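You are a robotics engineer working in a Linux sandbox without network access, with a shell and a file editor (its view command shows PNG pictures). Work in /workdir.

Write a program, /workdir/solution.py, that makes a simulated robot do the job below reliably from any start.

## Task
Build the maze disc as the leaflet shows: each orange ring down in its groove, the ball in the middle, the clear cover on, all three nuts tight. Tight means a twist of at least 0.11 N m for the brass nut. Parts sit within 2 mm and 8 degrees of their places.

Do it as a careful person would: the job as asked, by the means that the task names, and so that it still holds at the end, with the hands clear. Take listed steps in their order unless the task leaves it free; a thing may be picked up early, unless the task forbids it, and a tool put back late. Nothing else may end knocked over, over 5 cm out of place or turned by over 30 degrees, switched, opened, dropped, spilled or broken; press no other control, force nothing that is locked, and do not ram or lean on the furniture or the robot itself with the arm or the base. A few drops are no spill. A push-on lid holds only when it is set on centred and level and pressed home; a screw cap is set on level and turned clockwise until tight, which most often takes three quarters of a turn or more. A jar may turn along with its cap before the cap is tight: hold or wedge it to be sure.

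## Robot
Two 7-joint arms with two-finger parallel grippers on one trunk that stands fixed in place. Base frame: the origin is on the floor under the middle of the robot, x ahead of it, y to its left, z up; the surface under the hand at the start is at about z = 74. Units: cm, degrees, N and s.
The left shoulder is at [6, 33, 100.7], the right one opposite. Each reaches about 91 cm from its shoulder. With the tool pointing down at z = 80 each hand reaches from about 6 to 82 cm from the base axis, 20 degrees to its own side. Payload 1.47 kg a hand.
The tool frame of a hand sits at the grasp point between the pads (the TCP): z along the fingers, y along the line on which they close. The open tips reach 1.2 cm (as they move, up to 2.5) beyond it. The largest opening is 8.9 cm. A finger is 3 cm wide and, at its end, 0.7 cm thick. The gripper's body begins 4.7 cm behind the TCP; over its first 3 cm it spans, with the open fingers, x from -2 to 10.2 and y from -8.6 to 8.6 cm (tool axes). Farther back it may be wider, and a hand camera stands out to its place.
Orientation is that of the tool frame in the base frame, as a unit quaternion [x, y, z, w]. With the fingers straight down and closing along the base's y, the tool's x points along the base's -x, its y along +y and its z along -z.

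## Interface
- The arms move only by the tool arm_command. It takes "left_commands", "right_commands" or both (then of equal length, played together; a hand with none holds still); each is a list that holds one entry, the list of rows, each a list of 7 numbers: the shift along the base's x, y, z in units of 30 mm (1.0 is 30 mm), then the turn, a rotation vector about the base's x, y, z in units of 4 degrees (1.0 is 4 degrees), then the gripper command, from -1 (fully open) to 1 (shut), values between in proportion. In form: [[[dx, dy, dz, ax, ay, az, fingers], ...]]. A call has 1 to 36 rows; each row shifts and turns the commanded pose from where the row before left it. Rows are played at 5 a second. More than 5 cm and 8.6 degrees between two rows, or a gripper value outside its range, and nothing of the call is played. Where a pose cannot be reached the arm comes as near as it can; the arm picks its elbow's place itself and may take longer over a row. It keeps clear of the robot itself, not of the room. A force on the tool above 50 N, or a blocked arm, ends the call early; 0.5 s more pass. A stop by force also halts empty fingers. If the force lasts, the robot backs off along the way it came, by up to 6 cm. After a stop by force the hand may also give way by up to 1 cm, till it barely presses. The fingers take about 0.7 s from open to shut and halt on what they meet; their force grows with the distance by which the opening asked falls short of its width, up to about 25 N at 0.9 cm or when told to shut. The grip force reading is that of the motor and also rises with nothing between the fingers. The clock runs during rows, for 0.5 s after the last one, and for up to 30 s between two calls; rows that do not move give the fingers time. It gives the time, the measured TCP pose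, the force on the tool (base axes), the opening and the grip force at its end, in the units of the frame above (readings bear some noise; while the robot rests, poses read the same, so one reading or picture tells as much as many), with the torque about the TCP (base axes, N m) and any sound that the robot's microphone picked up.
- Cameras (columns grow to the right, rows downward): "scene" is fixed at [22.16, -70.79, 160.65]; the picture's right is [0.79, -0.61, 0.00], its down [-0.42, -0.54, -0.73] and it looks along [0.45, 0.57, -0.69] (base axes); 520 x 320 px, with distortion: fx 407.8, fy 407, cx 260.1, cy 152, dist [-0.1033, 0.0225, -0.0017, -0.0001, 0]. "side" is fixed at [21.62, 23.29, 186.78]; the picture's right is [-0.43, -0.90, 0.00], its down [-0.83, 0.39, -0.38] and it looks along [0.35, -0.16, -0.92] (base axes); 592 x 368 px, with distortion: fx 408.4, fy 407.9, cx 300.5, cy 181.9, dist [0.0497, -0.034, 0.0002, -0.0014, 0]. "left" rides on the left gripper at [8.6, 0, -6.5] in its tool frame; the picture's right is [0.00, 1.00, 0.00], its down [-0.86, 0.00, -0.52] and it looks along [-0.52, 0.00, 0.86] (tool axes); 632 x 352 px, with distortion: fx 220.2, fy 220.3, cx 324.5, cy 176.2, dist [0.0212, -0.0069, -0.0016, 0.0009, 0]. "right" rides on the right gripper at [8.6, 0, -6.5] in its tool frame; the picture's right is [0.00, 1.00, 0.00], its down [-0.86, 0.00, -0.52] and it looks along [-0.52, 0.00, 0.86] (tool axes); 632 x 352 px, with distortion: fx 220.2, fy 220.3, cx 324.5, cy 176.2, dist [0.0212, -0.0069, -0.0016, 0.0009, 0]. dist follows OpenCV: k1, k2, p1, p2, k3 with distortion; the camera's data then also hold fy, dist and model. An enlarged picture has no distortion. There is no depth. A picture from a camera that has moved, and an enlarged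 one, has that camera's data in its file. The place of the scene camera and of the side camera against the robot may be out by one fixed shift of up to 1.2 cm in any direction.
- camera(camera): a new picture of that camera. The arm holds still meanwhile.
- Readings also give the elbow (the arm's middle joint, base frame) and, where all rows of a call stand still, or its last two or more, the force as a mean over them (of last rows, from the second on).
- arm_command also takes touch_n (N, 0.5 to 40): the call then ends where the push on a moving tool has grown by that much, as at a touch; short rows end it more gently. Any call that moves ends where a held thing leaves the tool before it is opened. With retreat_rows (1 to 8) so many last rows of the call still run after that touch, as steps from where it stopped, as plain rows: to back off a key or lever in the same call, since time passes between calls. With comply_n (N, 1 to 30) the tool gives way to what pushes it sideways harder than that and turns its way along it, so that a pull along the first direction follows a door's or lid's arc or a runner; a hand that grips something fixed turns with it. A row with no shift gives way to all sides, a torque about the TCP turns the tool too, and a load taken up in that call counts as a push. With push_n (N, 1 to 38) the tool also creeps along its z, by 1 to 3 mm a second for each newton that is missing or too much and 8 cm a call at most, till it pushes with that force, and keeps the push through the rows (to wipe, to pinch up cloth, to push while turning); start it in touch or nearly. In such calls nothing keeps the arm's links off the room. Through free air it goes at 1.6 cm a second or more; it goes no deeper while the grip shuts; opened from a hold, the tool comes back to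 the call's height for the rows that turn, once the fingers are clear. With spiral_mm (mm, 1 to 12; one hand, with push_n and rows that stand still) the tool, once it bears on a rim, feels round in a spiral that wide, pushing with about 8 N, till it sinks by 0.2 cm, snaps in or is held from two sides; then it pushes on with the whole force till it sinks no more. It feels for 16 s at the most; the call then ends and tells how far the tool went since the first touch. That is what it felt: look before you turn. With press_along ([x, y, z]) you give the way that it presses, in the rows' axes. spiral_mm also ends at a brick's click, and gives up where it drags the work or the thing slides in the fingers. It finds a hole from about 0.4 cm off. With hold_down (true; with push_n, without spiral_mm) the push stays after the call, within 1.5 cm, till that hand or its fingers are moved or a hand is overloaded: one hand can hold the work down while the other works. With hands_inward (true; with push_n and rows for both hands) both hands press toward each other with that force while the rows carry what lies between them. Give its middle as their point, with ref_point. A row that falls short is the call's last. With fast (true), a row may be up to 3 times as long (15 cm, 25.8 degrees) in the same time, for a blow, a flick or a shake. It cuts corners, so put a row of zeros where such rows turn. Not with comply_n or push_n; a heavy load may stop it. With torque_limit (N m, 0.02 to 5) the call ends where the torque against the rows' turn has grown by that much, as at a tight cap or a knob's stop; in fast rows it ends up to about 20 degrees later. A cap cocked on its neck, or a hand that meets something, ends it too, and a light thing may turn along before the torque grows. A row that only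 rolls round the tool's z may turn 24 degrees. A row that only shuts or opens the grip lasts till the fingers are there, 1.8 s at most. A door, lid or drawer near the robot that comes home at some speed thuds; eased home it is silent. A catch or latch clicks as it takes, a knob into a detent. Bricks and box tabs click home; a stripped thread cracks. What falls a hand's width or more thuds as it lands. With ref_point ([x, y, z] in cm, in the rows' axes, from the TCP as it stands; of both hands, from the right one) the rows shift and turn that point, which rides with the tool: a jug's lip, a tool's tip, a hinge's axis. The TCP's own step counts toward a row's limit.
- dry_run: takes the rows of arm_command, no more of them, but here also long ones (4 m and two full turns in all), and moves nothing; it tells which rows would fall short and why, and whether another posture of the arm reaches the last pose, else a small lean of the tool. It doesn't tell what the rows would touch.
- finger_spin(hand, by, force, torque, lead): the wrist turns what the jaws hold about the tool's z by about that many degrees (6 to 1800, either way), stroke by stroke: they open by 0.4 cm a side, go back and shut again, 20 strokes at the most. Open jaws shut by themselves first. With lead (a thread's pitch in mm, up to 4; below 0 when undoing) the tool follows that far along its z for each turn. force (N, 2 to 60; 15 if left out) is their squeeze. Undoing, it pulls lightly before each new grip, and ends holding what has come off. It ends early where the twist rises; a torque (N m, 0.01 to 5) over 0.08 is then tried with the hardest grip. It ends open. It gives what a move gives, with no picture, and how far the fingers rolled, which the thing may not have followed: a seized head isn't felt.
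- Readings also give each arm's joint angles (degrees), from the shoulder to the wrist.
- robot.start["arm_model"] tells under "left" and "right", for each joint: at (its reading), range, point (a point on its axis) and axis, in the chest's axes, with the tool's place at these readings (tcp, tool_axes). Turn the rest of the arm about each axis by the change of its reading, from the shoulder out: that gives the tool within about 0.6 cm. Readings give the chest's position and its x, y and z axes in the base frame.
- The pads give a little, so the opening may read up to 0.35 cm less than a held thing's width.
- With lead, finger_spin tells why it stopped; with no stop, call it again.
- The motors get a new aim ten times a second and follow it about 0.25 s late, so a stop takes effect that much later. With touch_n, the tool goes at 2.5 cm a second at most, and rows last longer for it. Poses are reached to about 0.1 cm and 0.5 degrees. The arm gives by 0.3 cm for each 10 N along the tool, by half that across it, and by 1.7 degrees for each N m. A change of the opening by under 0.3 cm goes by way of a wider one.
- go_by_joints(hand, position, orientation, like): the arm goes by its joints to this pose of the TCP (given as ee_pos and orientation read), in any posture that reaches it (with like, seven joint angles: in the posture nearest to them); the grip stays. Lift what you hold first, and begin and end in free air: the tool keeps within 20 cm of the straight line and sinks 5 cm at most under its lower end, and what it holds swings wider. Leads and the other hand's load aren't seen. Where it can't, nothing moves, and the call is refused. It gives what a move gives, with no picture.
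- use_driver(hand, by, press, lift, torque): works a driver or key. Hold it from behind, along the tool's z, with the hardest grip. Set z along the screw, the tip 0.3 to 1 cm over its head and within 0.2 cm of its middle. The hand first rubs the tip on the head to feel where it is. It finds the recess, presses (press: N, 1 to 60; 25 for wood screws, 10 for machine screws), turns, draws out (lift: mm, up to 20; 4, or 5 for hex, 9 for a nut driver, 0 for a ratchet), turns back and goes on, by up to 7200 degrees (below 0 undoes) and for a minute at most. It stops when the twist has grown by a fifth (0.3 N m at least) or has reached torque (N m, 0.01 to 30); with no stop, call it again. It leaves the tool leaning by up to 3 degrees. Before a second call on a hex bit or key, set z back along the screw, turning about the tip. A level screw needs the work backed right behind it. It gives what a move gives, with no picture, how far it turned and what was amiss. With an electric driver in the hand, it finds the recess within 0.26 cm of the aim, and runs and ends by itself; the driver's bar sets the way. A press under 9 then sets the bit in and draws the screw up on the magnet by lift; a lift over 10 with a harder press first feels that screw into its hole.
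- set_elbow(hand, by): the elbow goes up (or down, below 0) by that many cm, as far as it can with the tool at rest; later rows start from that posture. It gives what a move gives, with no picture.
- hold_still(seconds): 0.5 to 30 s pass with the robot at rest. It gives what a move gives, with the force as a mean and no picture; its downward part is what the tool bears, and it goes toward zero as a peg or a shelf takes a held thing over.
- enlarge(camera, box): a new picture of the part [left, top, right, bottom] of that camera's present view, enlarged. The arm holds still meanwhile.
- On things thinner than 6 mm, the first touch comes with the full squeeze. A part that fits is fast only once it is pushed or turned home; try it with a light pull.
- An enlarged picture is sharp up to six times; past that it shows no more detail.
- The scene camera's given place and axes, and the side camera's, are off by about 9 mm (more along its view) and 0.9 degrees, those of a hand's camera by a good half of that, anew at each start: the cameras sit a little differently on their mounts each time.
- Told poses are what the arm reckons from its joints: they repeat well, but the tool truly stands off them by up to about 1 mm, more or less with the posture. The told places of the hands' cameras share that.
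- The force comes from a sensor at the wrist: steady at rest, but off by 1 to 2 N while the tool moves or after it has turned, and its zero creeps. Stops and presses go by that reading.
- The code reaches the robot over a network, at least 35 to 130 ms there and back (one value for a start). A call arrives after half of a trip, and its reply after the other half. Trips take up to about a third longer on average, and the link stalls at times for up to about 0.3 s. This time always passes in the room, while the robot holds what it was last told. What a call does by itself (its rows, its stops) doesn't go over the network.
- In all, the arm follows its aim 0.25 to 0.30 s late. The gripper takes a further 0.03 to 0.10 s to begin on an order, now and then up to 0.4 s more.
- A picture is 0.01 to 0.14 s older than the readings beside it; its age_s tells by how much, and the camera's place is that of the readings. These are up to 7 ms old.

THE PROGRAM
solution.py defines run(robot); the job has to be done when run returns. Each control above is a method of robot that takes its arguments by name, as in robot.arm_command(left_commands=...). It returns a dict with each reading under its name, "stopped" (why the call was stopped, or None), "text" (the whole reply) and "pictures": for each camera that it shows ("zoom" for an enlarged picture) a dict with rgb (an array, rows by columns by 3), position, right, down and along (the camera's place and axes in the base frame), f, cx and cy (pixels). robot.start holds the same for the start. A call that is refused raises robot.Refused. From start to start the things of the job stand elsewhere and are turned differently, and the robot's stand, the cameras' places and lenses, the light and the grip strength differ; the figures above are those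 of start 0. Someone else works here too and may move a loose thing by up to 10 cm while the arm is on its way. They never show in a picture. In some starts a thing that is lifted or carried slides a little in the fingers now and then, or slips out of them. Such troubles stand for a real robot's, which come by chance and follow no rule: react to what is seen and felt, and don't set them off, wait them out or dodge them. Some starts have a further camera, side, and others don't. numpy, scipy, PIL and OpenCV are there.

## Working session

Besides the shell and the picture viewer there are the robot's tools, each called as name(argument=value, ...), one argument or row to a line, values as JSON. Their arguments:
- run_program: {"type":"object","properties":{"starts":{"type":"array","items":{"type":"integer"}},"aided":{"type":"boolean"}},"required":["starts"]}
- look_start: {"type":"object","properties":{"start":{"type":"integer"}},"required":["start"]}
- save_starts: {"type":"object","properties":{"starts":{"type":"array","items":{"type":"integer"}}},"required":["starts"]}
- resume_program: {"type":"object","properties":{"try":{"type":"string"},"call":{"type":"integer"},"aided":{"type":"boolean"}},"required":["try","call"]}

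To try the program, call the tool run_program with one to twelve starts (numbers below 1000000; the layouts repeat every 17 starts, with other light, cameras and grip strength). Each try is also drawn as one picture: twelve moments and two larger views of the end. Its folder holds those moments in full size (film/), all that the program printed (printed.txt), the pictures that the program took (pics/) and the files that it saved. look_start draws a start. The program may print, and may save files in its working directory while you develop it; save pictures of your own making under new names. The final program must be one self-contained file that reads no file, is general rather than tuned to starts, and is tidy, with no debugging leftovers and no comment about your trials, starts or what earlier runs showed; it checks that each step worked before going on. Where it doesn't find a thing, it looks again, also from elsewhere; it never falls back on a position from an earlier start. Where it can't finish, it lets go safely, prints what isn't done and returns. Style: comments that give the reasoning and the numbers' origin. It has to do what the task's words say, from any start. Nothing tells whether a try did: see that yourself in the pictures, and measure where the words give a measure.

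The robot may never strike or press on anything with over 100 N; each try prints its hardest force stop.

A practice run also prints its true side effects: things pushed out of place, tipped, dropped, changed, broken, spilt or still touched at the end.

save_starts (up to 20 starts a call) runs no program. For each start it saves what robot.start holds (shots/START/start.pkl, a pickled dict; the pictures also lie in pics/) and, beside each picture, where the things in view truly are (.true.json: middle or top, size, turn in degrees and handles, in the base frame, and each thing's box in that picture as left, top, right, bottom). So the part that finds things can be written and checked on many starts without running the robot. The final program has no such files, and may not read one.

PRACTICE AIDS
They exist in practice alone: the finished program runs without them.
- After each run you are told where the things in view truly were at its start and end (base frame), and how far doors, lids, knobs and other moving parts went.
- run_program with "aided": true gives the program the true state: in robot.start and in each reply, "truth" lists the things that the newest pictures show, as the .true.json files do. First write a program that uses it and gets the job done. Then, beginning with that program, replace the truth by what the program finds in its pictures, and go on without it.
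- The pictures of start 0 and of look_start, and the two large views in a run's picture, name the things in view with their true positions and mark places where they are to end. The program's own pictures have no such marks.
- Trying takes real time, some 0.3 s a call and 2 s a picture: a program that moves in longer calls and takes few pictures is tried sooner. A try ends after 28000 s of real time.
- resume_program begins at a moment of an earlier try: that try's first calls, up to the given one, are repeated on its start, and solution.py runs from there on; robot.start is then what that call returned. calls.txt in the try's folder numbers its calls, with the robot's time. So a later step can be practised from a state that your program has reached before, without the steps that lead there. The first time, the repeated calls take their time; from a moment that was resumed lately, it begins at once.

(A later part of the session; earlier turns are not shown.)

```bash
cd /workdir && cat src/40_arm.py src/50_dish.py src/60_bench.py
```

```text
# --------------------------------------------------------------------------------- arms
class Link:
    """The connection to the robot; it keeps the newest readings."""

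    def __init__(self, robot):
        self.robot, self.readings = robot, robot.start

    def call(self, control, **arguments):
        try:
            reply = getattr(self.robot, control)(**arguments)
        except self.robot.Refused as refusal:
            raise Trouble(f"{control} was refused: {refusal}") from refusal
        if "left_ee_pos" in reply:
            self.readings = reply
        return reply


class Arm:
    """One arm with its gripper and camera.

    Every move counts from the measured pose, so repeating it takes out the servo's error.
    """

    def __init__(self, link, side):
        self.link, self.side = link, side
        self.sign = 1 if side == "left" else -1
        start = link.robot.start
        self.shoulder = (np.array(start["chest position"])
                         + np.array(start["arm_model"][side]["point"][0]) @ np.array(start["chest axes"]))
        self.lens = View(start["pictures"][side])
        self.mount = np.zeros(6)
        self.places = []          # the camera's told place in the tool frame, from each picture
        self.fingers = -1.0       # the gripper command
        self.load = None

    def reading(self, name):
        return self.link.readings[f"{self.side}_{name}"]

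    @property
    def pose(self):
        return Pose(np.array(self.reading("ee_pos")),
                    Rotation.from_quat(self.reading("orientation")).as_matrix())

    @property
    def opening(self):
        return self.reading("finger_gap")

    @property
    def load_pose(self):
        return self.pose @ self.load.held

    # ---- what it can reach
    def slack(self, pose):
        """How many cm the arm could stretch beyond this pose."""
        axis = pose.R[:, 2]
        out = pose.p - WRIST_BACK * axis - self.shoulder
        aside = out - (out @ axis) * axis
        return ARM_STRETCH - np.linalg.norm(out - WRIST_ASIDE * aside / np.linalg.norm(aside))

    def yaw_for(self, point, winding):
        return bearing(point - self.shoulder) + self.sign * winding

    def winding(self, pose):
        """The wrist's roll, 0 to 360, from the camera facing the shoulder. Its stops lie at both ends."""
        return self.sign * (bearing(-upright(pose.R)[:, 0]) - bearing(pose.p - self.shoulder)) % 360

    def wound(self):
        """The present winding. Near the stops only the last joint tells which end it is at."""
        last_joint = self.reading("joint angles")[6] + 180
        return last_joint + wrap(self.winding(self.pose) - last_joint)

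    def facing(self, point, distance, winding, lean=0.0):
        """The tool pose that puts point on the camera's axis, that far from the lens."""
        pose = Pose.tool(point, self.yaw_for(point, winding), lean)
        return pose.shifted(-pose.R @ (CAMERA_AT + distance * CAMERA_AXES[:, 2]))

    # ---- moving
    def path(self, start, wound, target, step):
        """Poses from start to target, step cm and 8 degrees apart at most (a row allows 8.6).

        The wrist rolls the way that stays off its stops. The line bends around the shoulder,
        where the arm would have to fold so far that its elbow swings over.
        """
        leans = [turn_vector(upright(pose.R).T @ pose.R) for pose in (start, target)]
        roll, length = self.winding(target) - wound, np.linalg.norm(target.p - start.p)
        nearest = min(48, apart(start.p, self.shoulder), apart(target.p, self.shoulder))
        degrees = abs(roll) + np.linalg.norm(leans[1] - leans[0]) + 1.2 * np.degrees(length / nearest)
        count, poses = int(np.ceil(max(length / step, degrees / 8, 1))), []
        for share in np.arange(1, count + 1) / count:
            p = start.p + share * (target.p - start.p)
            p = p + max(nearest - apart(p, self.shoulder), 0) * radial(bearing(p - self.shoulder))
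            down = Pose.tool(p, self.yaw_for(p, wound + share * roll))
            poses.append(Pose(p, down.R @ turn(leans[0] + share * (leans[1] - leans[0]))))
        return poses

    def play(self, steps, **options):
        """Play steps of six numbers, in cm and degrees. Returns why they ended early, or None."""
        rows = [[*map(float, np.divide(step, [3, 3, 3, 4, 4, 4])), self.fingers] for step in steps]
        for first in range(0, len(rows), 36):
            reply = self.link.call("arm_command", **{f"{self.side}_commands": [rows[first:first + 36]]}, **options)
            why = reply["stopped"] or next((f"{key}: {reply[key]}" for key in reply if "out of reach" in key), None)
            if why:
                return why
        return None

    def go(self, *targets, step=3.0):
        """Move through the targets. The arm follows 0.3 s late, so it rests for two rows at each."""
        poses, wound = [self.pose], self.wound()
        for target in targets:
            if target is targets[-1] or np.linalg.norm(poses[-1].error_to(target)) > 0.3:
                poses += self.path(poses[-1], wound, target, step) + [target] * 2
                wound = self.winding(target)
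        why = self.play([before.error_to(after) for before, after in zip(poses, poses[1:-1])])
        if why or np.linalg.norm(self.pose.p - targets[-1].p) > 1.0:
            raise Trouble(f"the {self.side} hand did not get to its aim ({why})")

    def settle(self, target, within=0.1):
        """Go to target, anew if need be: each move scatters by about 0.6 mm and 0.3 degrees."""
        errors = []  #D
        for _ in range(8):
            self.go(target, step=1.0)
            error = self.pose.error_to(target)
            errors.append(f"{10*np.linalg.norm(error[:3]):.2f}/{np.linalg.norm(error[3:]):.2f}")  #D
            if np.linalg.norm(error[:3]) < within and np.linalg.norm(error[3:]) < max(6 * within, 0.4):
                break
        print("      settle", *errors)  #D

    def advance(self, depth, newtons, step=0.2):
        """Creep along the fingers by depth, or till something pushes back. True if something did."""
        count = int(np.ceil(depth / step))
        why = self.play([[*depth / count * self.pose.R[:, 2], 0, 0, 0]] * count, touch_n=newtons)
        if why and "as much as was asked" not in why:
            raise Trouble(f"the {self.side} hand was stopped ({why})")
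        return why is not None

    def set_fingers(self, opening, wait=True):
        """Without waiting, they move during the next rows."""
        self.fingers = float(np.clip(1 - 2 * opening / FULL_OPENING, -1, 1))
        if wait:
            self.play(np.zeros((3, 6)))

    def raise_elbow(self):
        """Bring the elbow back over the line from shoulder to hand, where all joints have room."""
        pose = self.pose
        like = [-self.sign * bearing(pose.p - self.shoulder), 20, 0, 100, 0, 70, self.wound() - 180]
        with contextlib.suppress(Trouble):      # refused: the arm can go on as it is
            self.link.call("go_by_joints", hand=self.side, position=pose.p.tolist(),
                           orientation=self.reading("orientation"), like=[float(angle) for angle in like])

    # ---- seeing
    def view(self, picture):
        """The mean over all pictures takes out the readings' rounding and the arm's last settling (0.3 mm)."""
        self.places.append(self.pose.inverse()(picture["position"]))
        return View(picture, self.mount, self.opening, np.mean(self.places, axis=0))

    def look(self):
        return self.view(self.link.call("camera", camera=self.side)["pictures"][self.side])

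    def look_at(self, *points):
        """A picture enlarged (six times at most: more shows no more) to just hold these points."""
        self.lens.told = self.pose @ Pose(CAMERA_AT, CAMERA_AXES)
        self.lens.set_mount(self.mount)
        size = np.array([self.lens.width, self.lens.height])
        uv = np.clip(self.lens.project(np.vstack(points)), 0, size)
        share = max(((uv.max(axis=0) - uv.min(axis=0)) / size).max(), 1 / 6)
        if share > 0.9:
            return self.look()
        half = share * size / 2
        middle = np.clip((uv.max(axis=0) + uv.min(axis=0)) / 2, half, size - half)
        box = [int(round(side)) for side in (*middle - half, *middle + half)]
        return self.view(self.link.call("enlarge", camera=self.side, box=box)["pictures"]["zoom"])


# ------------------------------------------------------------------- the dish, calibration
def spot_dish(view, floor):
    """The middle of the best green disc of the dish's size, and how well it matches (0 to 1)."""
    step = 0.4
    grid = level_grid((58, 0), (32, 60), step, floor + RIM_HEIGHT / 2)
    green = view.sample(view.greenness() / (view.brightness() + 20), grid, 0.0) > 0.2
    score = blur(green, band(0, 9.5, step)) - blur(green, band(11.5, 14, step))
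    best = np.unravel_index(score.argmax(), score.shape)
    return np.r_[grid[best][:2], floor], score[best]


def align_dish(view, near):
    """The dish's level pose in one close view, from the pattern of grooves and bridges.

    An uncalibrated camera may be nearer or farther than told, so heights are tried too.
    """
    step, light = 0.08, view.dish_light()
    pattern = sum(band(r.outer + 0.1, r.outer + 0.5, step, 8.2) + band(r.inner - 0.5, r.inner - 0.1, step, 8.2)
                  - 2 * band(r.inner, r.outer, step, 8.2) for r in RINGS)
    tries = []
    for rise in np.arange(-3.0, 3.1, 0.3):
        grid = level_grid(near, 12, step, near[2] + rise)
        score = np.where(apart(grid, near) < 4, blur(view.sample(light, grid, 100.0), pattern), -np.inf)
        tries.append((score.max(), grid[np.unravel_index(score.argmax(), score.shape)]))
    centre = max(tries, key=lambda entry: entry[0])[1]
    yaws, offsets = np.arange(0.0, 360.0, 0.5), np.linspace(-0.5, 0.5, 11)
    bridges = sum(view.sample(light, centre + ring.radius * radial(
        yaws[:, None] + ring.bridge + ring.bridge_width * offsets), 0.0).mean(axis=1) for ring in RINGS)
    return Pose.level(centre, yaws[bridges.argmax()])


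def calibrate(views, dish, dish_sigma):
    """Find a camera's mount and the dish's level pose together, from views of the empty dish.

    Rolling the wrist between the views tells the two apart. The mount's sigma is the
    robot's stated error. Returns the mount, the dish and the share of edges that fit.
    """
    sigma = np.r_[np.full(6, 0.8), dish_sigma]
    seen = [fit_pose(DISH.edges, [view], align_dish(view, dish.p), FREE, (0.3, 0.2, 0.1))[0] for view in views]
    sets = [DISH.edges(view, pose, 0.08) for view, pose in zip(views, seen)]
    start = Pose.level(dish.p, seen[0].yaw) if dish_sigma[3] > 1 else dish

    def unpack(x):
        return x[:6], start.nudged(np.r_[x[6:9], 0, 0, x[9]])

    def residuals(x):
        mount, pose = unpack(x)
        misfits = []
        for edges in sets:
            edges.view.set_mount(mount)
            # A view's errors come from the arm's posture (0.5 mm), so its points count as few.
            misfits.append(edges.misfit(pose) / 0.05 * np.sqrt(12 / max(len(edges.points), 12)))
        return np.r_[np.concatenate(misfits), x / sigma]

    x = least_squares(residuals, np.zeros(10), loss="soft_l1", f_scale=1.0).x
    residuals(x)
    mount, pose = unpack(x)
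    share = sum((abs(e.misfit(pose)) < 0.12).sum() for e in sets) / max(sum(e.sought for e in sets), 1)
    return mount, pose, share


# ---------------------------------------------------------------------------- the bench
def hand_points(opening):
    """Points on the outside of the hand, in the tool frame: fingers, links, body, camera and wrist."""
    profile = [(0, 0), (0.35, 0), *((FINGER_END + FINGER_TAPER * z, z) for z in np.arange(0, 1.5, 0.2)), (3.6, 3.8)]
    fingers = [[x, side * (opening / 2 + y), fingertip(opening) - z] for x in np.linspace(-1.5, 1.5, 11)
               for side in (-1, 1) for y, z in profile]
    links = [[x, side * (opening / 2 + 4.2), -4.7] for x in (-2, 2) for side in (-1, 1)]
    body = [[x, y, -7.7] for x in (-4, 0, 4) for y in (-8, -4, 0, 4, 8)]
    return np.vstack([fingers, links, body, around(CAMERA_AT, 2.5, 1.8), around(-20 * UP, 10)])


def find_leaflets(views, area):
    """Where leaflets stand on a grid of 0.25 cm: for each, the x of its foot and its least and greatest y.

    Paper is both lighter and bluer than wood, so a foot is a long, straight step in both.
    What no view shows may be paper too.
    """
    def paper_begins(view, grid):
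        light, blue = (ndimage.uniform_filter(view.sample(image, grid, 0.0), 3)
                       for image in (np.log(view.rgb[..., 2] + 20), view.tint(2, 0)))
        no_wood = view.hides(grid) | (view.sample(view.orange(), grid, 1.0) > 0.5)
        return (light[4:] - light[:-4] > 0.06) & (blue[4:] - blue[:-4] > 0.02) & ~(no_wood[:-4] | no_wood[1:-3] | no_wood[2:-2])

    foot = np.zeros(area.shape[:2], bool)
    for view in views:
        # Seen aslant, the sheet's side edge prolongs the foot by 8 % of the way from the camera.
        beyond = area + (area - view.pose.p) * [0, 0.07, 0]
        foot[2:-2] |= ndimage.binary_opening(paper_begins(view, area) & paper_begins(view, beyond), np.ones((1, 32)))
    # A ring that lies before a foot hides 12 cm of it at most.
    foot |= ndimage.binary_closing(ndimage.binary_dilation(foot, np.ones((3, 1))), np.ones((1, 48)))
    boxes = [area[box] for box in ndimage.find_objects(ndimage.label(foot)[0])]
    leaflets = [(box[..., 0].min(), box[..., 1].min(), box[..., 1].max()) for box in boxes]
    if not any(high - low > 30 for _, low, high in leaflets):
        return [(area[0, 0, 0], -np.inf, np.inf)]
    nearest, seen = min(leaflets)[0], area[0, np.any([view.shows(area).all(axis=0) for view in views], axis=0), 1]
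    return leaflets + [(nearest, -np.inf, seen.min()), (nearest, seen.max(), np.inf)]


class Bench:
    """What is known of the table and of the things on it."""
    CELL = 0.5
    HALF_AREA = (32.0, 56.0)      # around the dish; beyond it are the table's edges and another kit

    def __init__(self):
        self.rings = [copy.copy(ring) for ring in RINGS]
        self.ball, self.cover = Ball(), Cover()
        self.nuts = [Nut(f"nut {number}", angle) for number, angle in enumerate(STUD_ANGLES, 1)]
        self.parts = [*self.rings, self.ball, self.cover, *self.nuts]
        self.table = TABLE_GUESS
        self.dish = self.cells = self.bare = None
        self.leaflets = []

    def set_dish(self, dish):
        self.dish, self.table = dish, dish.p[2] - FLOOR_HEIGHT
        self.cells = level_grid(dish.p, self.HALF_AREA, self.CELL, self.table)
        self.bare = np.zeros(self.cells.shape[:2], bool)
        self.note_leaflets([])

    def note_leaflets(self, views):
        """They stand somewhere in the 16 cm behind the dish's plate."""
        self.leaflets = find_leaflets(views, level_grid(self.dish.p + [20, 0, 0], (8, 70), 0.25, self.table))

    @property
    def level(self):
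        """The TCP's height on its way: fingers and load, 3.5 cm lower, clear studs and knob (4.9 cm)."""
        return self.table + 9.5

    def clear_x(self, z):
        """Up to this x a hand with its TCP at height z may roll as it likes. With the largest ring it sweeps 16 cm."""
        return min(self.leaflets, default=[np.inf])[0] + LEAFLET_RUN * (z - self.table - 4) - 16

    def over(self, hand):
        """The hand, drawn back along its fingers to the height at which it travels."""
        return hand.backed(max(self.level - hand.p[2], 0) / -hand.R[2, 2])

    def in_dish(self, point):
        return apart(point, self.dish.p) < RIM_RADII[1]

    def ground(self, point):
        """The height at which something would lie at that point."""
        if not self.in_dish(point):
            return self.table
        return self.dish.p[2] + self.cover.fitted * (RIM_HEIGHT + COVER_THICKNESS)

    def others(self, part):
        return [other for other in self.parts if other is not part and not other.missing]

    def rings_beside(self, part):
        """If it is a ring, the others with their poses: their colour does not tell them from it."""
        return [(ring, ring.pose) for ring in self.others(part) if ring in self.rings and part in self.rings]

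    def gaps(self, points, part=None):
        """The distance of each point from the dish, the leaflet and all known parts but this one."""
        things = [(self.dish, DISH.solids)] + [(other.pose, other.solids) for other in self.others(part)]
        centres = np.array([pose([x, y, top]) for pose, solids in things for x, y, _, _, top in solids])
        inner, outer = np.array([solid[2:4] for _, solids in things for solid in solids]).T
        radius = apart(points[:, None], centres)
        tubes = np.hypot(np.maximum(np.maximum(inner - radius, radius - outer), 0),
                         np.maximum(points[:, 2:] - centres[:, 2], 0))
        x, y, z = points.T
        leaflets = [np.hypot(np.maximum(np.maximum(low - y, y - high), 0),
                             np.maximum(foot + LEAFLET_RUN * (z - self.table) - x, 0) / np.hypot(1, LEAFLET_RUN))
                    for foot, low, high in self.leaflets]
        return np.min([tubes.min(axis=1), *leaflets], axis=0)

    def note_bare(self, view, centre, radius):
        seen = (apart(self.cells, centre) < radius) & view.shows(self.cells, 3) & ~view.hides(self.cells)
        self.bare[seen] = view.sample(view.bare(), self.cells, 0.0)[seen] > 0.5

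    def free_places(self, part):
        """Places 2 cm apart where the part and the fingers fit on bare table, and the room to spare."""
        room = self.CELL * ndimage.distance_transform_edt(np.pad(ndimage.median_filter(self.bare, 3), 1))[1:-1, 1:-1]
        for other in self.others(part):
            room = np.minimum(room, apart(self.cells, other.pose.p) - other.extent)
        cells, spare = self.cells[::4, ::4], room[::4, ::4] - max(part.extent + 1.5, 4.0)
        free = (spare >= 0) & (cells[..., 0] <= self.clear_x(self.level) + 3)
        return cells[free], spare[free]
```

```bash
cd /workdir && cat src/70_hands.py
```

```text
# ---------------------------------------------------------------- finding and handling
@dataclass
class Load:
    part: Part
    grip: Grip
    held: Pose            # the part in the tool frame


def cheapest(options):
    """The rest of the (cost, ...) tuple with the least cost, or None if all cost infinitely much."""
    best = min(options, key=lambda option: option[0], default=(np.inf,))
    return best[1:] if np.isfinite(best[0]) else None


class Hands:
    """Both arms at the bench: how they get about, find a part, pick it up and put it down."""

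    def __init__(self, robot):
        self.link, self.bench = Link(robot), Bench()
        self.arms = [Arm(self.link, side) for side in ("left", "right")]
        self.builder = None

    # ---- getting about
    def travel(self, arm, target):
        """Draw back, cross at a safe height and come down to target. The other arm makes way first."""
        for other in self.arms:
            if other is not arm:
                self.park(other)
        self.cross(arm, target)

    def cross(self, arm, target):
        bench = self.bench
        ends = [bench.over(arm.pose), bench.over(target)]
        # Near the leaflet the hand only moves straight toward it or away from it.
        leave, arrive = (end.shifted([min(bench.clear_x(end.p[2]) - end.p[0], 0), 0, 0]) for end in ends)
        if arm.load is None and abs(arm.reading("joint angles")[2]) > 35:
            # A move by joints may sink by 5 cm.
            arm.go(ends[0], leave, leave.at_height(max(leave.p[2], bench.level + 7)))
            arm.raise_elbow()
            arm.go(arrive, ends[1], target)
        elif np.linalg.norm(ends[0].error_to(ends[1]) / [1, 1, 1, 5, 5, 5]) < 2:
            arm.go(*ends, target)
        else:
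            arm.go(ends[0], leave, arrive, ends[1], target)

    def park(self, arm):
        """Out to its own side, beyond the other arm's reach, and far enough out not to fold up."""
        place = arm.shoulder + [34, 32 * arm.sign, 0]
        if apart(arm.pose.p, place) > 2:
            self.cross(arm, Pose.tool(place, arm.yaw_for(place, 30)))

    def nearest_arm(self, point):
        return min(self.arms, key=lambda arm: apart(arm.shoulder, point))

    def strain(self, arm, hand, opening, part=None):
        """How awkward a hand pose is: a few units, or infinite if it is out of reach or blocked."""
        slack, winding = min(arm.slack(hand), arm.slack(self.bench.over(hand))), arm.winding(hand)
        # The last joint stops 5 degrees short of a full turn, and the elbow's place adds up to 17.
        if slack < 0.5 or abs(winding - 180) > 158:
            return np.inf
        gap = self.bench.gaps(hand(hand_points(opening)), part).min()
        return 3 / (slack + 0.5) + ((winding - 180) / 140) ** 4 + 0.5 / (gap + 0.1) if gap > 0.01 else np.inf

    def look_down(self, arm, point, distance):
        """Bring the camera straight over point, or as near to that as the arm and the leaflet allow."""
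        arm.set_fingers(FULL_OPENING, wait=False)
        for back in range(0, 40, 4):
            below = point + back * radial(bearing(arm.shoulder - point))
            # Fingers slanting inward suit near places, fingers slanting outward far ones.
            poses = [arm.facing(below, distance, winding, -CAMERA_SLANT) for winding in (25, 180)]
            best = cheapest((abs(arm.slack(pose) - 15), pose) for pose in poses if arm.slack(pose) > 3
                            and self.bench.gaps(pose(hand_points(FULL_OPENING))).min() > 1.5)
            if best:
                return self.travel(arm, *best)
        raise Trouble("the camera cannot get over the table")

    # ---- finding
    def scan(self, point, distance=30.0, lonely=0.8):
        """Look at the table within 20 cm of point, and note what is bare and which missing parts are there."""
        bench, arm, step = self.bench, self.nearest_arm(point), 0.15
        self.look_down(arm, np.r_[point[:2], bench.table], distance)
        view = arm.look()
        bench.note_bare(view, point, 28)
        grid = level_grid(point, 30, step, bench.table)

        def in_tile(places):
            return (abs(places - point)[..., :2] < 20).all(-1) & (abs(places - bench.dish.p)[..., :2] < bench.HALF_AREA).all(-1)

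        for part in (*bench.rings, bench.cover):
            for pose in part.spot(view, grid, step) if part.missing else []:
                if part.missing and in_tile(pose.p):
                    self.identify(arm, [part], pose)
        for pose in specks(view, grid, step, in_tile(grid) & (apart(grid, bench.dish.p) > FIXTURE_RADIUS), lonely):
            small = [part for part in (*bench.nuts, bench.ball) if part.missing]
            if small and all(apart(pose.p, other.pose.p) > 1.5 for other in (*bench.nuts, bench.ball) if not other.missing):
                self.identify(arm, small, pose)
        return view

    def scan_dish(self, part, distance):
        """A part that has fallen may lie on the dish or lean on it."""
        bench, arm, step = self.bench, self.builder, 0.1
        self.look_down(arm, bench.dish.p, distance + part.extent)
        half = RIM_RADII[1] + part.extent
        view = arm.look_at(around(bench.dish.p, half + part.extent)).without(bench.rings_beside(part))
        for z in bench.ground(bench.dish.p) + np.array(part.perches):
            for pose in part.spot_on_dish(view, level_grid(bench.dish.p, half + part.extent, step, z), step):
                if part.missing and apart(pose.p, bench.dish.p) < half:
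                    self.identify(arm, [part], pose)

    def identify(self, arm, parts, near):
        """Take a close look at near, and note if one of these parts lies there. Any missing nut stands for all."""
        view = arm.look_at(parts[0].outline(near, 2.5)).without(self.bench.rings_beside(parts[0]))
        for part in {type(part): part for part in reversed(parts)}.values():
            pose = part.measure(view, near)
            print("    identify", part.name, near.p, pose and (pose.p, round(pose.yaw, 1), round(pose.tilt, 1)))  #D
            if pose and not any(other in self.bench.nuts and apart(other.pose.p, pose.p) < 1.2 for other in self.bench.others(part)):
                part.pose, part.missing = pose, False
                return

    def stations(self, xs, ys):
        return [self.bench.dish.p + [x, y, 0] for y in ys for x in xs]

    def survey(self):
        """One pass over the whole table, in tiles of 28 by 24 cm that each picture overlaps well."""
        points = self.stations([-14], (-12, 12, 36)) + self.stations([14], (36, 12, -12, -36)) + self.stations([-14], [-36])
        self.bench.note_leaflets([self.scan(point) for point in points])

    def search(self, part):
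        """Look where it last was, then all around, and then again from nearer and from in between."""
        last = (part.pose or self.bench.dish).p
        passes = [([last], 30, 0.4), (self.stations((-14, 14), (-36, -12, 12, 36)), 30, 0.6),
                  (self.stations((-24, 0, 24), (-48, -24, 0, 24, 48)), 22, 0.3)]
        for points, distance, lonely in passes:
            for point in sorted(points, key=lambda point: apart(point, last)):
                if part.missing:
                    self.scan(point, distance, lonely)
            if part.missing:
                self.scan_dish(part, distance - 5)
            if not part.missing:
                return
        raise Hopeless(f"the {part.name} is nowhere to be seen")

    # ---- planning
    def opening_for(self, grip, pose):
        return grip.narrow if self.bench.in_dish(pose.p) else grip.opening

    def taking_cost(self, arm, part, pose, grip):
        hand = pose @ grip.hand
        failures = sum(np.linalg.norm(hand.error_to(failed) / [2, 2, 2, 25, 25, 25]) < 1 for failed in part.failed_grips)
        return grip.cost + 5 * failures + self.strain(arm, hand, self.opening_for(grip, pose), part)

    def seat_for(self, part, hand, opening):
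        """The cost of the builder's best way to put the part in (hand is in the part's frame), and that seat."""
        seats = [self.bench.dish @ seat for seat in part.seats]
        return min(((self.strain(self.builder, seat @ hand, opening, part), seat) for seat in seats),
                   key=lambda option: option[0])

    def straight_way(self, part, pose):
        """The builder and its best grip from straight above that serves at the seat too, or None."""
        costs = [(self.taking_cost(self.builder, part, pose, grip), grip) for grip in part.grips(0)]
        return cheapest((cost + self.seat_for(part, grip.hand, grip.narrow)[0], self.builder, grip)
                        for cost, grip in costs if np.isfinite(cost))

    def any_way(self, part):
        """The best arm and grip to pick the part up at all. Leaning 40 degrees adds 15 cm of reach."""
        return cheapest((self.taking_cost(arm, part, part.pose, grip), arm, grip) for arm in self.arms
                        for lean in (0, -10, -20, -30, -40, 10, 20) for grip in part.grips(lean))

    def resting_place(self, arm):
        """A free place for the arm's load, from which the builder can take it, or None."""
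        part, grip = arm.load.part, arm.load.grip
        now = arm.load_pose
        places, spare = self.bench.free_places(part)
        costs = (apart(places, now.p) / 20 + 3 / (spare + 1) + abs(apart(places, self.builder.shoulder) - 56) / 6
                 + np.maximum(48 - apart(places, arm.shoulder), 0) / 3)
        poses = (Pose.level(place, now.yaw + bearing(place - arm.shoulder) - bearing(now.p - arm.shoulder) + roll)
                 for place in places[np.argsort(costs)] for roll in (0, 40, -40))
        reached = (pose for pose in poses if self.strain(arm, pose @ grip.hand, grip.opening, part) < 4)
        return next((pose for pose in itertools.islice(reached, 60) if self.straight_way(part, pose)), None)

    # ---- picking up and putting down
    def fetch(self, part):
        """End with the builder holding the part from straight above."""
        for _ in range(10):
            if part.missing:
                self.search(part)
            way = self.straight_way(part, part.pose)
            if way:
                if self.take(part, *way):
                    return
                continue
            # It has to be moved first. Parts have left the table since it was last seen.
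            shoulder = self.builder.shoulder
            self.scan(shoulder + 56 * radial(bearing(part.pose.p - shoulder)))
            way = self.any_way(part)
            if not way:
                part.missing = True
                raise Trouble(f"no hand can get at the {part.name}")
            if self.take(part, *way):
                place = self.resting_place(way[0])
                if not place:
                    raise Trouble(f"there is no free place for the {part.name}")
                self.put_down(way[0], place)
        raise Trouble(f"the {part.name} is never where it was seen")

    def take(self, part, arm, grip):
        """Pick the part up. False if the last look shows it elsewhere, which needs a new plan."""
        bench, planned = self.bench, part.pose @ grip.hand
        print(f"  take {part.name} {arm.side} at {planned.p} lean {grip.lean} winding {arm.winding(planned):.0f} slack {arm.slack(planned):.1f} t={self.link.readings['clock']}")  #D
        arm.set_fingers(self.opening_for(grip, part.pose), wait=False)
        self.travel(arm, bench.over(planned))
        pose = part.measure(arm.look_at(part.outline(part.pose, 2.5)).without(bench.rings_beside(part)), part.pose)
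        print("    look", pose and (pose.p, round(pose.yaw, 1), round(pose.tilt, 1), (pose.p - part.pose.p) * 10), np.array(arm.reading("joint angles")))  #D
        if pose is None:
            part.missing = True
            part.failed_grips += (planned,)
            return False
        if part is not bench.cover and pose.tilt < 1 and abs(pose.p[2] - bench.table) < 0.2:
            pose = Pose.level([*pose.p[:2], bench.table], pose.yaw)       # one picture tells heights poorly
        part.pose, hand = pose, pose @ grip.hand
        if part.home is None or apart(pose.p, bench.dish.p) > RIM_RADII[1] + part.extent:
            part.home = pose
        if np.linalg.norm(hand.error_to(planned) / [1, 1, 1, 6, 6, 6]) > 1:
            return False

        # No grip is deeper than 1.3 cm, so the fingers are still over the part when they line up.
        arm.settle(hand.backed(1.5))
        if not arm.advance(1.5, newtons=4, step=0.4):
            arm.settle(hand)
        before = arm.pose
        # A touch within the last 2 mm is only a finger's back brushing a neighbour.
        blocked = np.linalg.norm(before.p - hand.p) > 0.2
        if not blocked:
            arm.set_fingers(0)
        print("    grip", blocked, arm.opening, grip.width, arm.reading("grip_force"), arm.pose.error_to(hand)[:3] * 10)  #D
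        if blocked or not grip.fits(arm.opening):
            part.failed_grips += (hand,)
            arm.set_fingers(self.opening_for(grip, pose))
            raise Trouble(f"the fingers {'met something on their way to' if blocked else 'did not close on'} the {part.name}")
        # The fingers centre the part between them.
        held = before.inverse() @ pose
        held.p[1] = grip.hand.inverse().p[1]
        arm.load = Load(part, grip, held)
        arm.go(bench.over(arm.pose), step=1.5)
        return True

    def put_down(self, arm, pose):
        print("  put down", arm.load.part.name, pose.p, round(pose.yaw))  #D
        self.travel(arm, (pose @ arm.load.held.inverse()).backed(2.0))
        arm.advance(2.6, newtons=3)
        part = arm.load.part
        self.let_go(arm, arm.load.grip.opening)
        part.pose = part.home = pose

    def put_back(self, arm):
        """Put the load where it last lay on the table, or on a free place if that is taken or out of reach."""
        part, grip = arm.load.part, arm.load.grip
        taken = any(apart(other.pose.p, part.home.p) < other.extent + part.extent for other in self.bench.others(part))
        barred = taken or not np.isfinite(self.strain(arm, part.home @ grip.hand, grip.opening, part))
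        self.put_down(arm, (barred and self.resting_place(arm)) or part.home)

    def let_go(self, arm, opening):
        arm.load.part.pose, arm.load = arm.load_pose, None
        arm.set_fingers(opening)
        arm.go(self.bench.over(arm.pose), step=1.0)

    def recover(self):
        """After a trouble, end with both hands empty and raised."""
        for arm in self.arms:
            if arm.load and not arm.load.grip.fits(arm.opening):
                part, fell_from = arm.load.part, arm.load_pose.p
                part.pose, part.missing = Pose.level([*fell_from[:2], self.bench.ground(fell_from)]), True
                arm.load = None
            arm.go(self.bench.over(arm.pose), step=1.0)
            if arm.load:
                arm.load.part.failed_grips += (arm.load.part.home @ arm.load.grip.hand,)
                self.put_back(arm)
```

```bash
cd /workdir && cat src/80_job.py
```

```text
# ------------------------------------------------------------------------------ the job
class Job(Hands):
    """The leaflet's steps, each followed by its check."""

    # ---- getting ready
    def find_dish(self):
        """Its middle, to about 2 cm. If the arms hide it, they move aside, and then look along the table."""
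        def views():
            yield from (View(picture) for picture in self.link.robot.start["pictures"].values())
            for arm in self.arms:
                self.park(arm)
            yield View(self.link.call("camera", camera="scene")["pictures"]["scene"])
            for y in (15, 40, -15, -40):
                point = np.array([58.0, y, TABLE_GUESS])
                arm = self.nearest_arm(point)
                self.travel(arm, arm.facing(point, 40, 25))
                yield arm.look()

        for view in views():
            centre, score = spot_dish(view, TABLE_GUESS + FLOOR_HEIGHT)
            print("  dish", centre, score)  #D
            if score > 0.7:
                return centre
        raise Hopeless("the dish is nowhere to be seen")

    def views_of_dish(self, arm, centre, stations):
        views = []
        arm.set_fingers(FULL_OPENING, wait=False)
        for winding, lean, distance in stations:
            pose = arm.facing(centre, distance, winding, lean)
            while arm.slack(pose) < 2:
                pose = pose.shifted(radial(bearing(arm.shoulder - centre)))
            self.travel(arm, pose)
            views.append(arm.look_at(around(centre, RIM_RADII[1] + 1.5, RIM_HEIGHT)))
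        return views

    def feel(self, point, reach):
        """The height of the surface within reach cm of point, felt with the builder's shut fingers, or None."""
        arm = self.builder
        above = point + (reach + fingertip(0)) * UP
        arm.set_fingers(0, wait=False)
        self.travel(arm, Pose.tool(above, arm.yaw_for(above, np.clip(arm.wound(), 30, 330))))
        return arm.pose.p[2] - fingertip(0) if arm.advance(2 * reach, newtons=3) else None

    def calibrate_builder(self, centre):
        """Returns the dish's pose as the builder's calibrated camera has it."""
        arm = self.builder
        # Four rolls tell the camera's shift from the dish's; two leans tell its height from its pitch.
        views = self.views_of_dish(arm, centre, ((25, 0, 21), (110, 0, 21), (200, 0, 21), (290, 0, 21),
                                                 (180, -20, 21), (25, 15, 22)))
        centre = np.r_[align_dish(views[0], centre).p[:2], centre[2]]
        # Halfway out, the shut fingers span the grooves.
        floor = self.feel(centre + 4.5 * radial(bearing(arm.shoulder - centre)), 3.0)
        if floor is None:
            raise Hopeless("the dish's floor is not where it seems to be")
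        centre[2] = floor
        arm.mount, dish, share = calibrate(views, Pose.level(centre), np.array([3, 3, 0.02, 30]))
        print("  calibrated", arm.side, arm.mount, dish.p, dish.yaw, share)  #D
        if share < 0.7:
            raise Hopeless("the dish's grooves cannot be made out")
        return dish

    def prepare(self):
        """Calibrate both hand cameras on the empty dish, and find the parts."""
        dish = Pose.level(self.find_dish())
        for arm in self.arms:
            arm.raise_elbow()
        # The farthest stud is only just within reach, so the exact place decides which arm builds.
        for _ in self.arms:
            if self.builder is not self.nearest_arm(dish.p):
                self.builder = self.nearest_arm(dish.p)
                dish = self.calibrate_builder(dish.p)
        self.bench.set_dish(dish)
        helper = next(arm for arm in self.arms if arm is not self.builder)
        views = self.views_of_dish(helper, dish.p, ((25, 8, 26), (60, 8, 26), (110, 0, 26)))
        helper.mount = calibrate(views, dish, np.array([0.05, 0.05, 0.05, 0.1]))[0]
        print("  calibrated", helper.side, helper.mount)  #D
        self.survey()
        print("  survey", [(part.name, None if part.missing else part.pose.p) for part in self.bench.parts], self.link.readings["clock"])  #D
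        print("  leaflets", np.array(self.bench.leaflets).round().tolist())  #D

    # ---- what all steps share
    def present(self, part, height):
        """Hold the part that high over its seat, knowing how it sits in the fingers.

        It is measured over the plain table, since one orange ring cannot be told from another
        behind it. Over the dish a look confirms that it has not slid since.
        Returns that look and the seat in the dish's frame.
        """
        arm, bench = self.builder, self.bench
        load, plain = arm.load, arm.pose
        for attempt in range(4):
            if attempt:     # each time with something else behind it
                self.travel(arm, plain.shifted(attempt * (2 * UP + 3 * radial(bearing(arm.shoulder - plain.p)))))
            held = part.gauge(arm, load.held, bench.rings_beside(part))
            if held is None:
                continue
            off = load.grip.hand @ held
            print("    gauge", off.p * 10, turn_vector(off.R))  #D
            if apart(off.p, (0, 0)) > part.leeway[0] or off.tilt > part.leeway[1]:
                raise Trouble(f"the {part.name} has slid in the fingers")
            load.held = held
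            cost, seat = self.seat_for(part, held.inverse(), load.grip.width)
            if not np.isfinite(cost):
                raise Trouble(f"the {part.name} cannot be put in as it is held")
            self.travel(arm, seat.shifted(height * UP) @ held.inverse())
            view = arm.look_at(part.outline(arm.pose @ held, 0.5), part.outline(seat, 2.0))
            pose = part.confirm(view.without(bench.rings_beside(part)), view.tool @ held)
            if pose:
                load.held = view.tool.inverse() @ pose
                return view, bench.dish.inverse() @ seat
        raise Trouble(f"it is unclear how the {part.name} sits in the fingers")

    def lower(self, seat, drop):
        """Line the load up drop cm over its seat, and lower it till it touches."""
        arm = self.builder
        hand = seat @ arm.load.held.inverse()
        arm.settle(hand.shifted(drop * UP), within=0.05)
        arm.advance(drop + 0.5, newtons=3, step=0.1)
        print("    touch", hand.error_to(arm.pose) * [10, 10, 10, 1, 1, 1], arm.reading("ft_force"))  #D

    def wiggle(self, radius, twist):
        """Press lightly, and move the load twice round a circle, twisting it to and fro, so that it finds its way in."""
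        arm, phase = self.builder, np.arange(0.0, 721.0, 40.0)
        path = np.c_[radius * radial(phase), np.zeros((len(phase), 2)), twist * np.sin(np.radians(1.5 * phase))]
        why = arm.play(np.diff(path, axis=0, prepend=0, append=0), push_n=5, ref_point=(arm.load_pose.p - arm.pose.p).tolist())
        print("    circle", radius, why, (arm.load_pose.p - self.bench.dish.p) * 10, arm.reading("ft_force"))  #D
        if why:
            raise Trouble(f"the {arm.load.part.name} could not be pressed in ({why})")

    def release(self, opening):
        """A hand that still pressed would spring down by 2 mm as it opens. A stop by touch eases it."""
        arm = self.builder
        arm.advance(0.5, newtons=1.5, step=0.1)
        arm.go(arm.pose.backed(0.12))
        self.let_go(arm, opening)

    # ---- the steps
    def fit_ring(self, ring):
        arm, bench = self.builder, self.bench
        # 2.4 cm up, its foot clears the rings that are in.
        view, seat = self.present(ring, 2.4)
        # The dish has a little play on its plate. Seen beside the ring, the arm's own error drops out too.
        view = view.without([(ring, view.tool @ arm.load.held), *bench.rings_beside(ring)])
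        dish, share = fit_pose(DISH.edges, [view], bench.dish, np.array([0.1, 0.1, 0.01, 0.01, 0.01, 0.3]), (0.2, 0.1))
        print("    dish", bench.dish.error_to(dish) * [10, 10, 10, 1, 1, 1], share)  #D
        if share > 0.6:
            bench.dish = Pose.level([*dish.p[:2], bench.dish.p[2]], dish.yaw)
        seat = bench.dish @ seat
        self.lower(seat, GROOVE_DEPTH + 0.2)
        for radius in (0.05, 0.1, 0.15, 0.2):
            self.wiggle(radius, np.degrees(radius / ring.radius))
            if arm.load_pose.p[2] < seat.p[2] + GROOVE_DEPTH / 3:
                break
        # The hand's height is good to a millimetre or so. In doubt, the look that follows decides.
        if arm.load_pose.p[2] > seat.p[2] + 2 * GROOVE_DEPTH / 3:
            raise Trouble(f"the {ring.name} does not drop into its groove")
        self.release(arm.load.grip.narrow)
        ring.pose, ring.fitted = seat, True
        self.check_rings()

    def check_rings(self):
        """Look at every ring that is in, since a finger may have lifted a neighbour.

        Two looks from opposite sides tell a ring's height: out of its groove it stands 3 mm higher.
        """
        arm, bench = self.builder, self.bench
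        views = {ring: [] for ring in bench.rings if ring.fitted}
        arm.set_fingers(FULL_OPENING, wait=False)
        for winding in sorted((30, 200), key=lambda winding: abs(winding - arm.wound())):
            self.travel(arm, arm.facing(bench.dish.p, 20, winding, -8))
            for ring in views:
                views[ring].append(arm.look_at(ring.outline(ring.pose, 1.0)).without(bench.rings_beside(ring)))
        for ring in views:
            seat = bench.dish @ ring.seats[0]
            # The two postures of the arm may disagree by a millimetre.
            pose, share = fit_pose(ring.upper_edges, views[ring], seat, FREE, (0.16, 0.16, 0.12, 0.12), within=0.1)
            off = seat.inverse() @ pose
            highest = off(around(np.zeros(3), ring.radius))[:, 2].max()
            print("    check", ring.name, off.p * 10, turn_vector(off.R), round(highest * 10, 2), round(share, 2))  #D
            ring.fitted = share > 0.6 and highest < GROOVE_DEPTH / 2 and apart(off.p, (0, 0)) < 0.2
            ring.pose = seat if ring.fitted else pose
            if not ring.fitted:
                print(f"The {ring.name} is not down in its groove.")

    def middle(self, view):
        """The pocket's middle, by the smallest ring as this view has it, so that the arm's own error drops out."""
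        ring = self.bench.rings[-1]
        pose, share = fit_pose(ring.upper_edges, [view], ring.pose, ON_TABLE / 20, (0.16, 0.16, 0.12, 0.08))
        print("    middle", (pose.p - ring.pose.p) * 10, share)  #D
        return (pose if share > 0.6 else ring.pose).p + (GROOVE_DEPTH - POCKET_DEPTH) * UP

    def drop_ball(self, ball):
        """The fingers do not fit inside the smallest ring, so the ball falls the last 1.6 cm."""
        arm, bench = self.builder, self.bench
        view, seat = self.present(ball, 2.0)
        seat = bench.dish @ seat
        arm.settle(Pose(self.middle(view), seat.R).at_height(seat.p[2]) @ arm.load.held.inverse(), within=0.05)
        self.let_go(arm, 2.0)
        self.look_down(arm, bench.dish.p, 19)
        view = arm.look_at(bench.rings[-1].outline(bench.dish, 0.5))
        aim = Pose.level(self.middle(view) - BALL_CREEP)
        pose = ball.measure(view, aim)
        print("    ball", pose and (pose.p - aim.p) * 10)  #D
        ball.pose, ball.missing = pose or aim, pose is None
        # With the creep allowed for, this keeps it within the 2 mm asked for both now and at the end.
        if ball.missing or apart(pose.p, aim.p) > 0.12:
            raise Trouble("the ball is not in the middle")
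        ball.fitted = True

    def free_ball(self):
        """One step toward getting a stray ball out: rings leave, from the middle outward, till the fingers get at it."""
        bench = self.bench
        rings = [ring for ring in bench.rings if bench.in_dish(ring.pose.p)]
        part = rings[-1] if rings and not self.straight_way(bench.ball, bench.ball.pose) else bench.ball
        part.fitted = False
        self.fetch(part)
        self.put_back(self.builder)

    def set_cover(self, cover):
        """A look tells whether it is down. The hand's height does not: the knob may have slid in the fingers."""
        arm, bench = self.builder, self.bench
        above_studs = STUD_TOP - RIM_HEIGHT + 0.3
        seat = bench.dish @ self.present(cover, above_studs + 1.5)[1]
        self.lower(seat, above_studs)
        for radius in (0.0, 0.1, 0.2, 0.3):
            if radius:
                self.wiggle(radius, np.degrees(radius / STUD_RADIUS))
            if cover.lies_at(arm.look(), seat):
                break
        else:
            raise Trouble("the cover does not drop over the studs")
        self.release(arm.load.grip.opening)
        cover.pose = seat
        if not cover.lies_at(arm.look(), seat):
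            raise Trouble("the cover does not lie flat on the dish")
        cover.fitted = True

    def start_nut(self, nut):
        """Set the nut on its stud, and return its seat. Spinning a nut may have turned the dish on its plate."""
        arm, bench = self.builder, self.bench
        for height in (3.0, 4.0, 5.0):
            view, seat = self.present(nut, height)
            tip = find_stud(view, bench.dish(nut.stud))
            if tip is not None and abs(apart(tip, bench.dish.p) - STUD_RADIUS) < 0.3:
                break
        else:
            raise Trouble(f"the stud for {nut.name} cannot be made out")
        bench.dish = Pose.level(bench.dish.p, bearing(tip - bench.dish.p) - bearing(nut.stud))
        seat = (bench.dish @ seat).shifted(tip - bench.dish(nut.stud))
        self.lower(seat.at_height(tip[2] - NUT_LEAD_IN), NUT_LEAD_IN + 0.3)
        # On the stud's end it would stand 5 mm higher, and beside the stud 5 mm lower.
        if arm.load_pose.p[2] > tip[2] - NUT_LEAD_IN + 0.1:
            arm.play(np.zeros((3, 6)), push_n=6, spiral_mm=2)
            print("    spiral", (arm.load_pose.p - tip) * 10)  #D
        if abs(arm.load_pose.p[2] - tip[2] + NUT_LEAD_IN) > 0.25:
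            raise Trouble(f"{nut.name} does not go onto its stud")
        return seat

    def spin(self, sense):
        """Spin the nut between the builder's fingers on (1) or off (-1). Returns why that ended, or an empty text."""
        arm = self.builder
        # A call makes about three turns; the stud has thread for about six.
        for _ in range(4):
            # Half as much again as the 0.11 N m asked for, since the wrist's reading is rough.
            reply = self.link.call("finger_spin", hand=arm.side, by=1800 * sense, lead=STUD_PITCH_MM * sense,
                                   torque=0.17 if sense > 0 else 0.4)
            print("    spin", reply["stopped"], reply.get("fingers rolled"), arm.pose.p, arm.opening, reply.get("sound"))  #D
            if reply["stopped"]:
                break
        return reply["stopped"] or ""

    def screw_on(self, nut):
        arm, bench = self.builder, self.bench
        seat = self.start_nut(nut)
        load, arm.load, nut.pose = arm.load, None, seat
        tight = "torque asked" in self.spin(1)
        arm.set_fingers(load.grip.opening)
        arm.go(bench.over(arm.pose), step=1.0)
        top = self.feel(seat.p + NUT_HEIGHT * UP, 1.0)
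        print("    nut check", top and (top - seat.p[2] - NUT_HEIGHT) * 10)  #D
        if top is None or top < bench.dish(nut.stud)[2] + 0.3:
            nut.missing = True
            raise Trouble(f"{nut.name} is not on its stud")
        # Felt heights are good to half a millimetre, and one turn less would leave it 0.8 mm higher.
        if not tight or top > seat.p[2] + NUT_HEIGHT + 0.12:
            self.unscrew(nut, seat.at_height(top - NUT_HEIGHT), load.grip)
            raise Trouble(f"{nut.name} did not come tight on the cover")
        nut.fitted = True

    def unscrew(self, nut, pose, grip):
        """Take off a nut that has jammed or has not caught the thread, and end holding it."""
        arm = self.builder
        arm.set_fingers(grip.opening, wait=False)
        self.travel(arm, (pose @ grip.hand).backed(1.5))
        arm.settle(pose @ grip.hand, within=0.05)
        why = self.spin(-1)
        arm.fingers = 1.0
        if not grip.fits(arm.opening):
            arm.set_fingers(grip.opening)
            raise Hopeless(f"{nut.name} neither comes tight nor comes off ({why})")
        arm.load = Load(nut, grip, grip.hand.inverse())

    def build(self):
        """Always do the first step that is not done, anew after a slip, a missed grip or a failed check."""
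        bench = self.bench
        self.prepare()
        steps = {Ring: self.fit_ring, Ball: self.drop_ball, Cover: self.set_cover, Nut: self.screw_on}
        attempts = dict.fromkeys(bench.parts, 0)
        while part := next((part for part in bench.parts if not part.fitted), None):
            attempts[part] += 1
            if attempts[part] > 12:
                raise Hopeless(f"the {part.name} could not be fitted in twelve attempts")
            try:
                self.recover()
                if part.missing:
                    self.search(part)
                if not (bench.ball.fitted or bench.ball.missing) and bench.in_dish(bench.ball.pose.p):
                    self.free_ball()
                    continue
                self.fetch(part)
                steps[type(part)](part)
                print(f"FITTED {part.name} t={self.link.readings['clock']}")  #D
            except Trouble as trouble:
                print(f"Trying again: {trouble}.")

    def leave(self):
        """Set down whatever is still held, and take both hands away."""
        for action in (self.recover, *(functools.partial(self.park, arm) for arm in self.arms)):
            with contextlib.suppress(Trouble):
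                action()


def run(robot):
    job = Job(robot)
    try:
        job.build()
    except (Trouble, Hopeless) as reason:
        print(f"Stopped: {reason}.")
    job.leave()
    undone = [part.name for part in job.bench.parts if not part.fitted]
    print(f"Not fitted: {', '.join(undone)}." if undone else "The maze disc is built and its nuts are tight.")
```

resume_program(
  try="025_start91",
  call=288,
  aided=true,
)

```text
start 91: the program ran to its end; ended at 702 s after 82 calls; force stops 0; side effects: none; picture: runs/029_start91/film.png
truly, at the start (base frame, cm): smallest maze ring middle [55.4, -28.6, 74.9], turned 71.0 degrees; small maze ring middle [85.8, 57.8, 74.9], turned -109.0 degrees; large maze ring middle [73.5, -18.6, 74.9], turned -1.0 degrees; largest maze ring middle [43.7, -9.1, 74.9], turned 168.0 degrees; steel ball middle [55.5, -1.0, 74.6], turned 166.0 degrees; clear cover middle [50.5, 36.6, 75.8], turned -92.0 degrees; brass nut middle [75.5, 30.8, 74.7], turned -119.0 degrees; brass nut middle [70.5, 40.6, 74.7], turned 5.0 degrees; brass nut middle [80.6, 35.7, 74.7], turned -62.0 degrees; lamp module middle [56.0, 70.0, 76.1], turned -90.0 degrees; tower pole middle [55.0, 80.0, 76.9], turned -90.0 degrees; maze dish middle [60.5, 12.0, 76.4], turned -90.0 degrees; ball holder middle [73.5, -4.0, 74.6], turned -90.0 degrees; lamp module middle [67.0, 69.0, 76.1], turned -90.0 degrees
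truly, at the end (base frame, cm): smallest maze ring middle [60.0, 11.9, 76.0], turned -91.0 degrees; small maze ring middle [60.5, 11.9, 76.0], turned -90.0 degrees; large maze ring middle [60.5, 12.3, 76.0], turned -90.0 degrees; largest maze ring middle [60.6, 12.0, 76.0], turned -90.0 degrees; clear cover middle [60.5, 12.1, 77.9], turned -90.0 degrees; brass nut middle [43.9, -2.7, 74.9], turned 42.0 degrees; brass nut middle [70.5, 40.6, 74.7], turned 5.0 degrees; brass nut middle [41.0, 49.5, 75.0], turned 26.0 degrees; lamp module middle [56.0, 70.0, 76.1], turned -90.0 degrees; tower pole middle [55.0, 80.0, 76.9], turned -90.0 degrees; lamp module middle [67.0, 69.0, 76.1], turned -90.0 degrees; tower lid middle [67.0, 79.5, 74.8], turned -90.0 degrees
```

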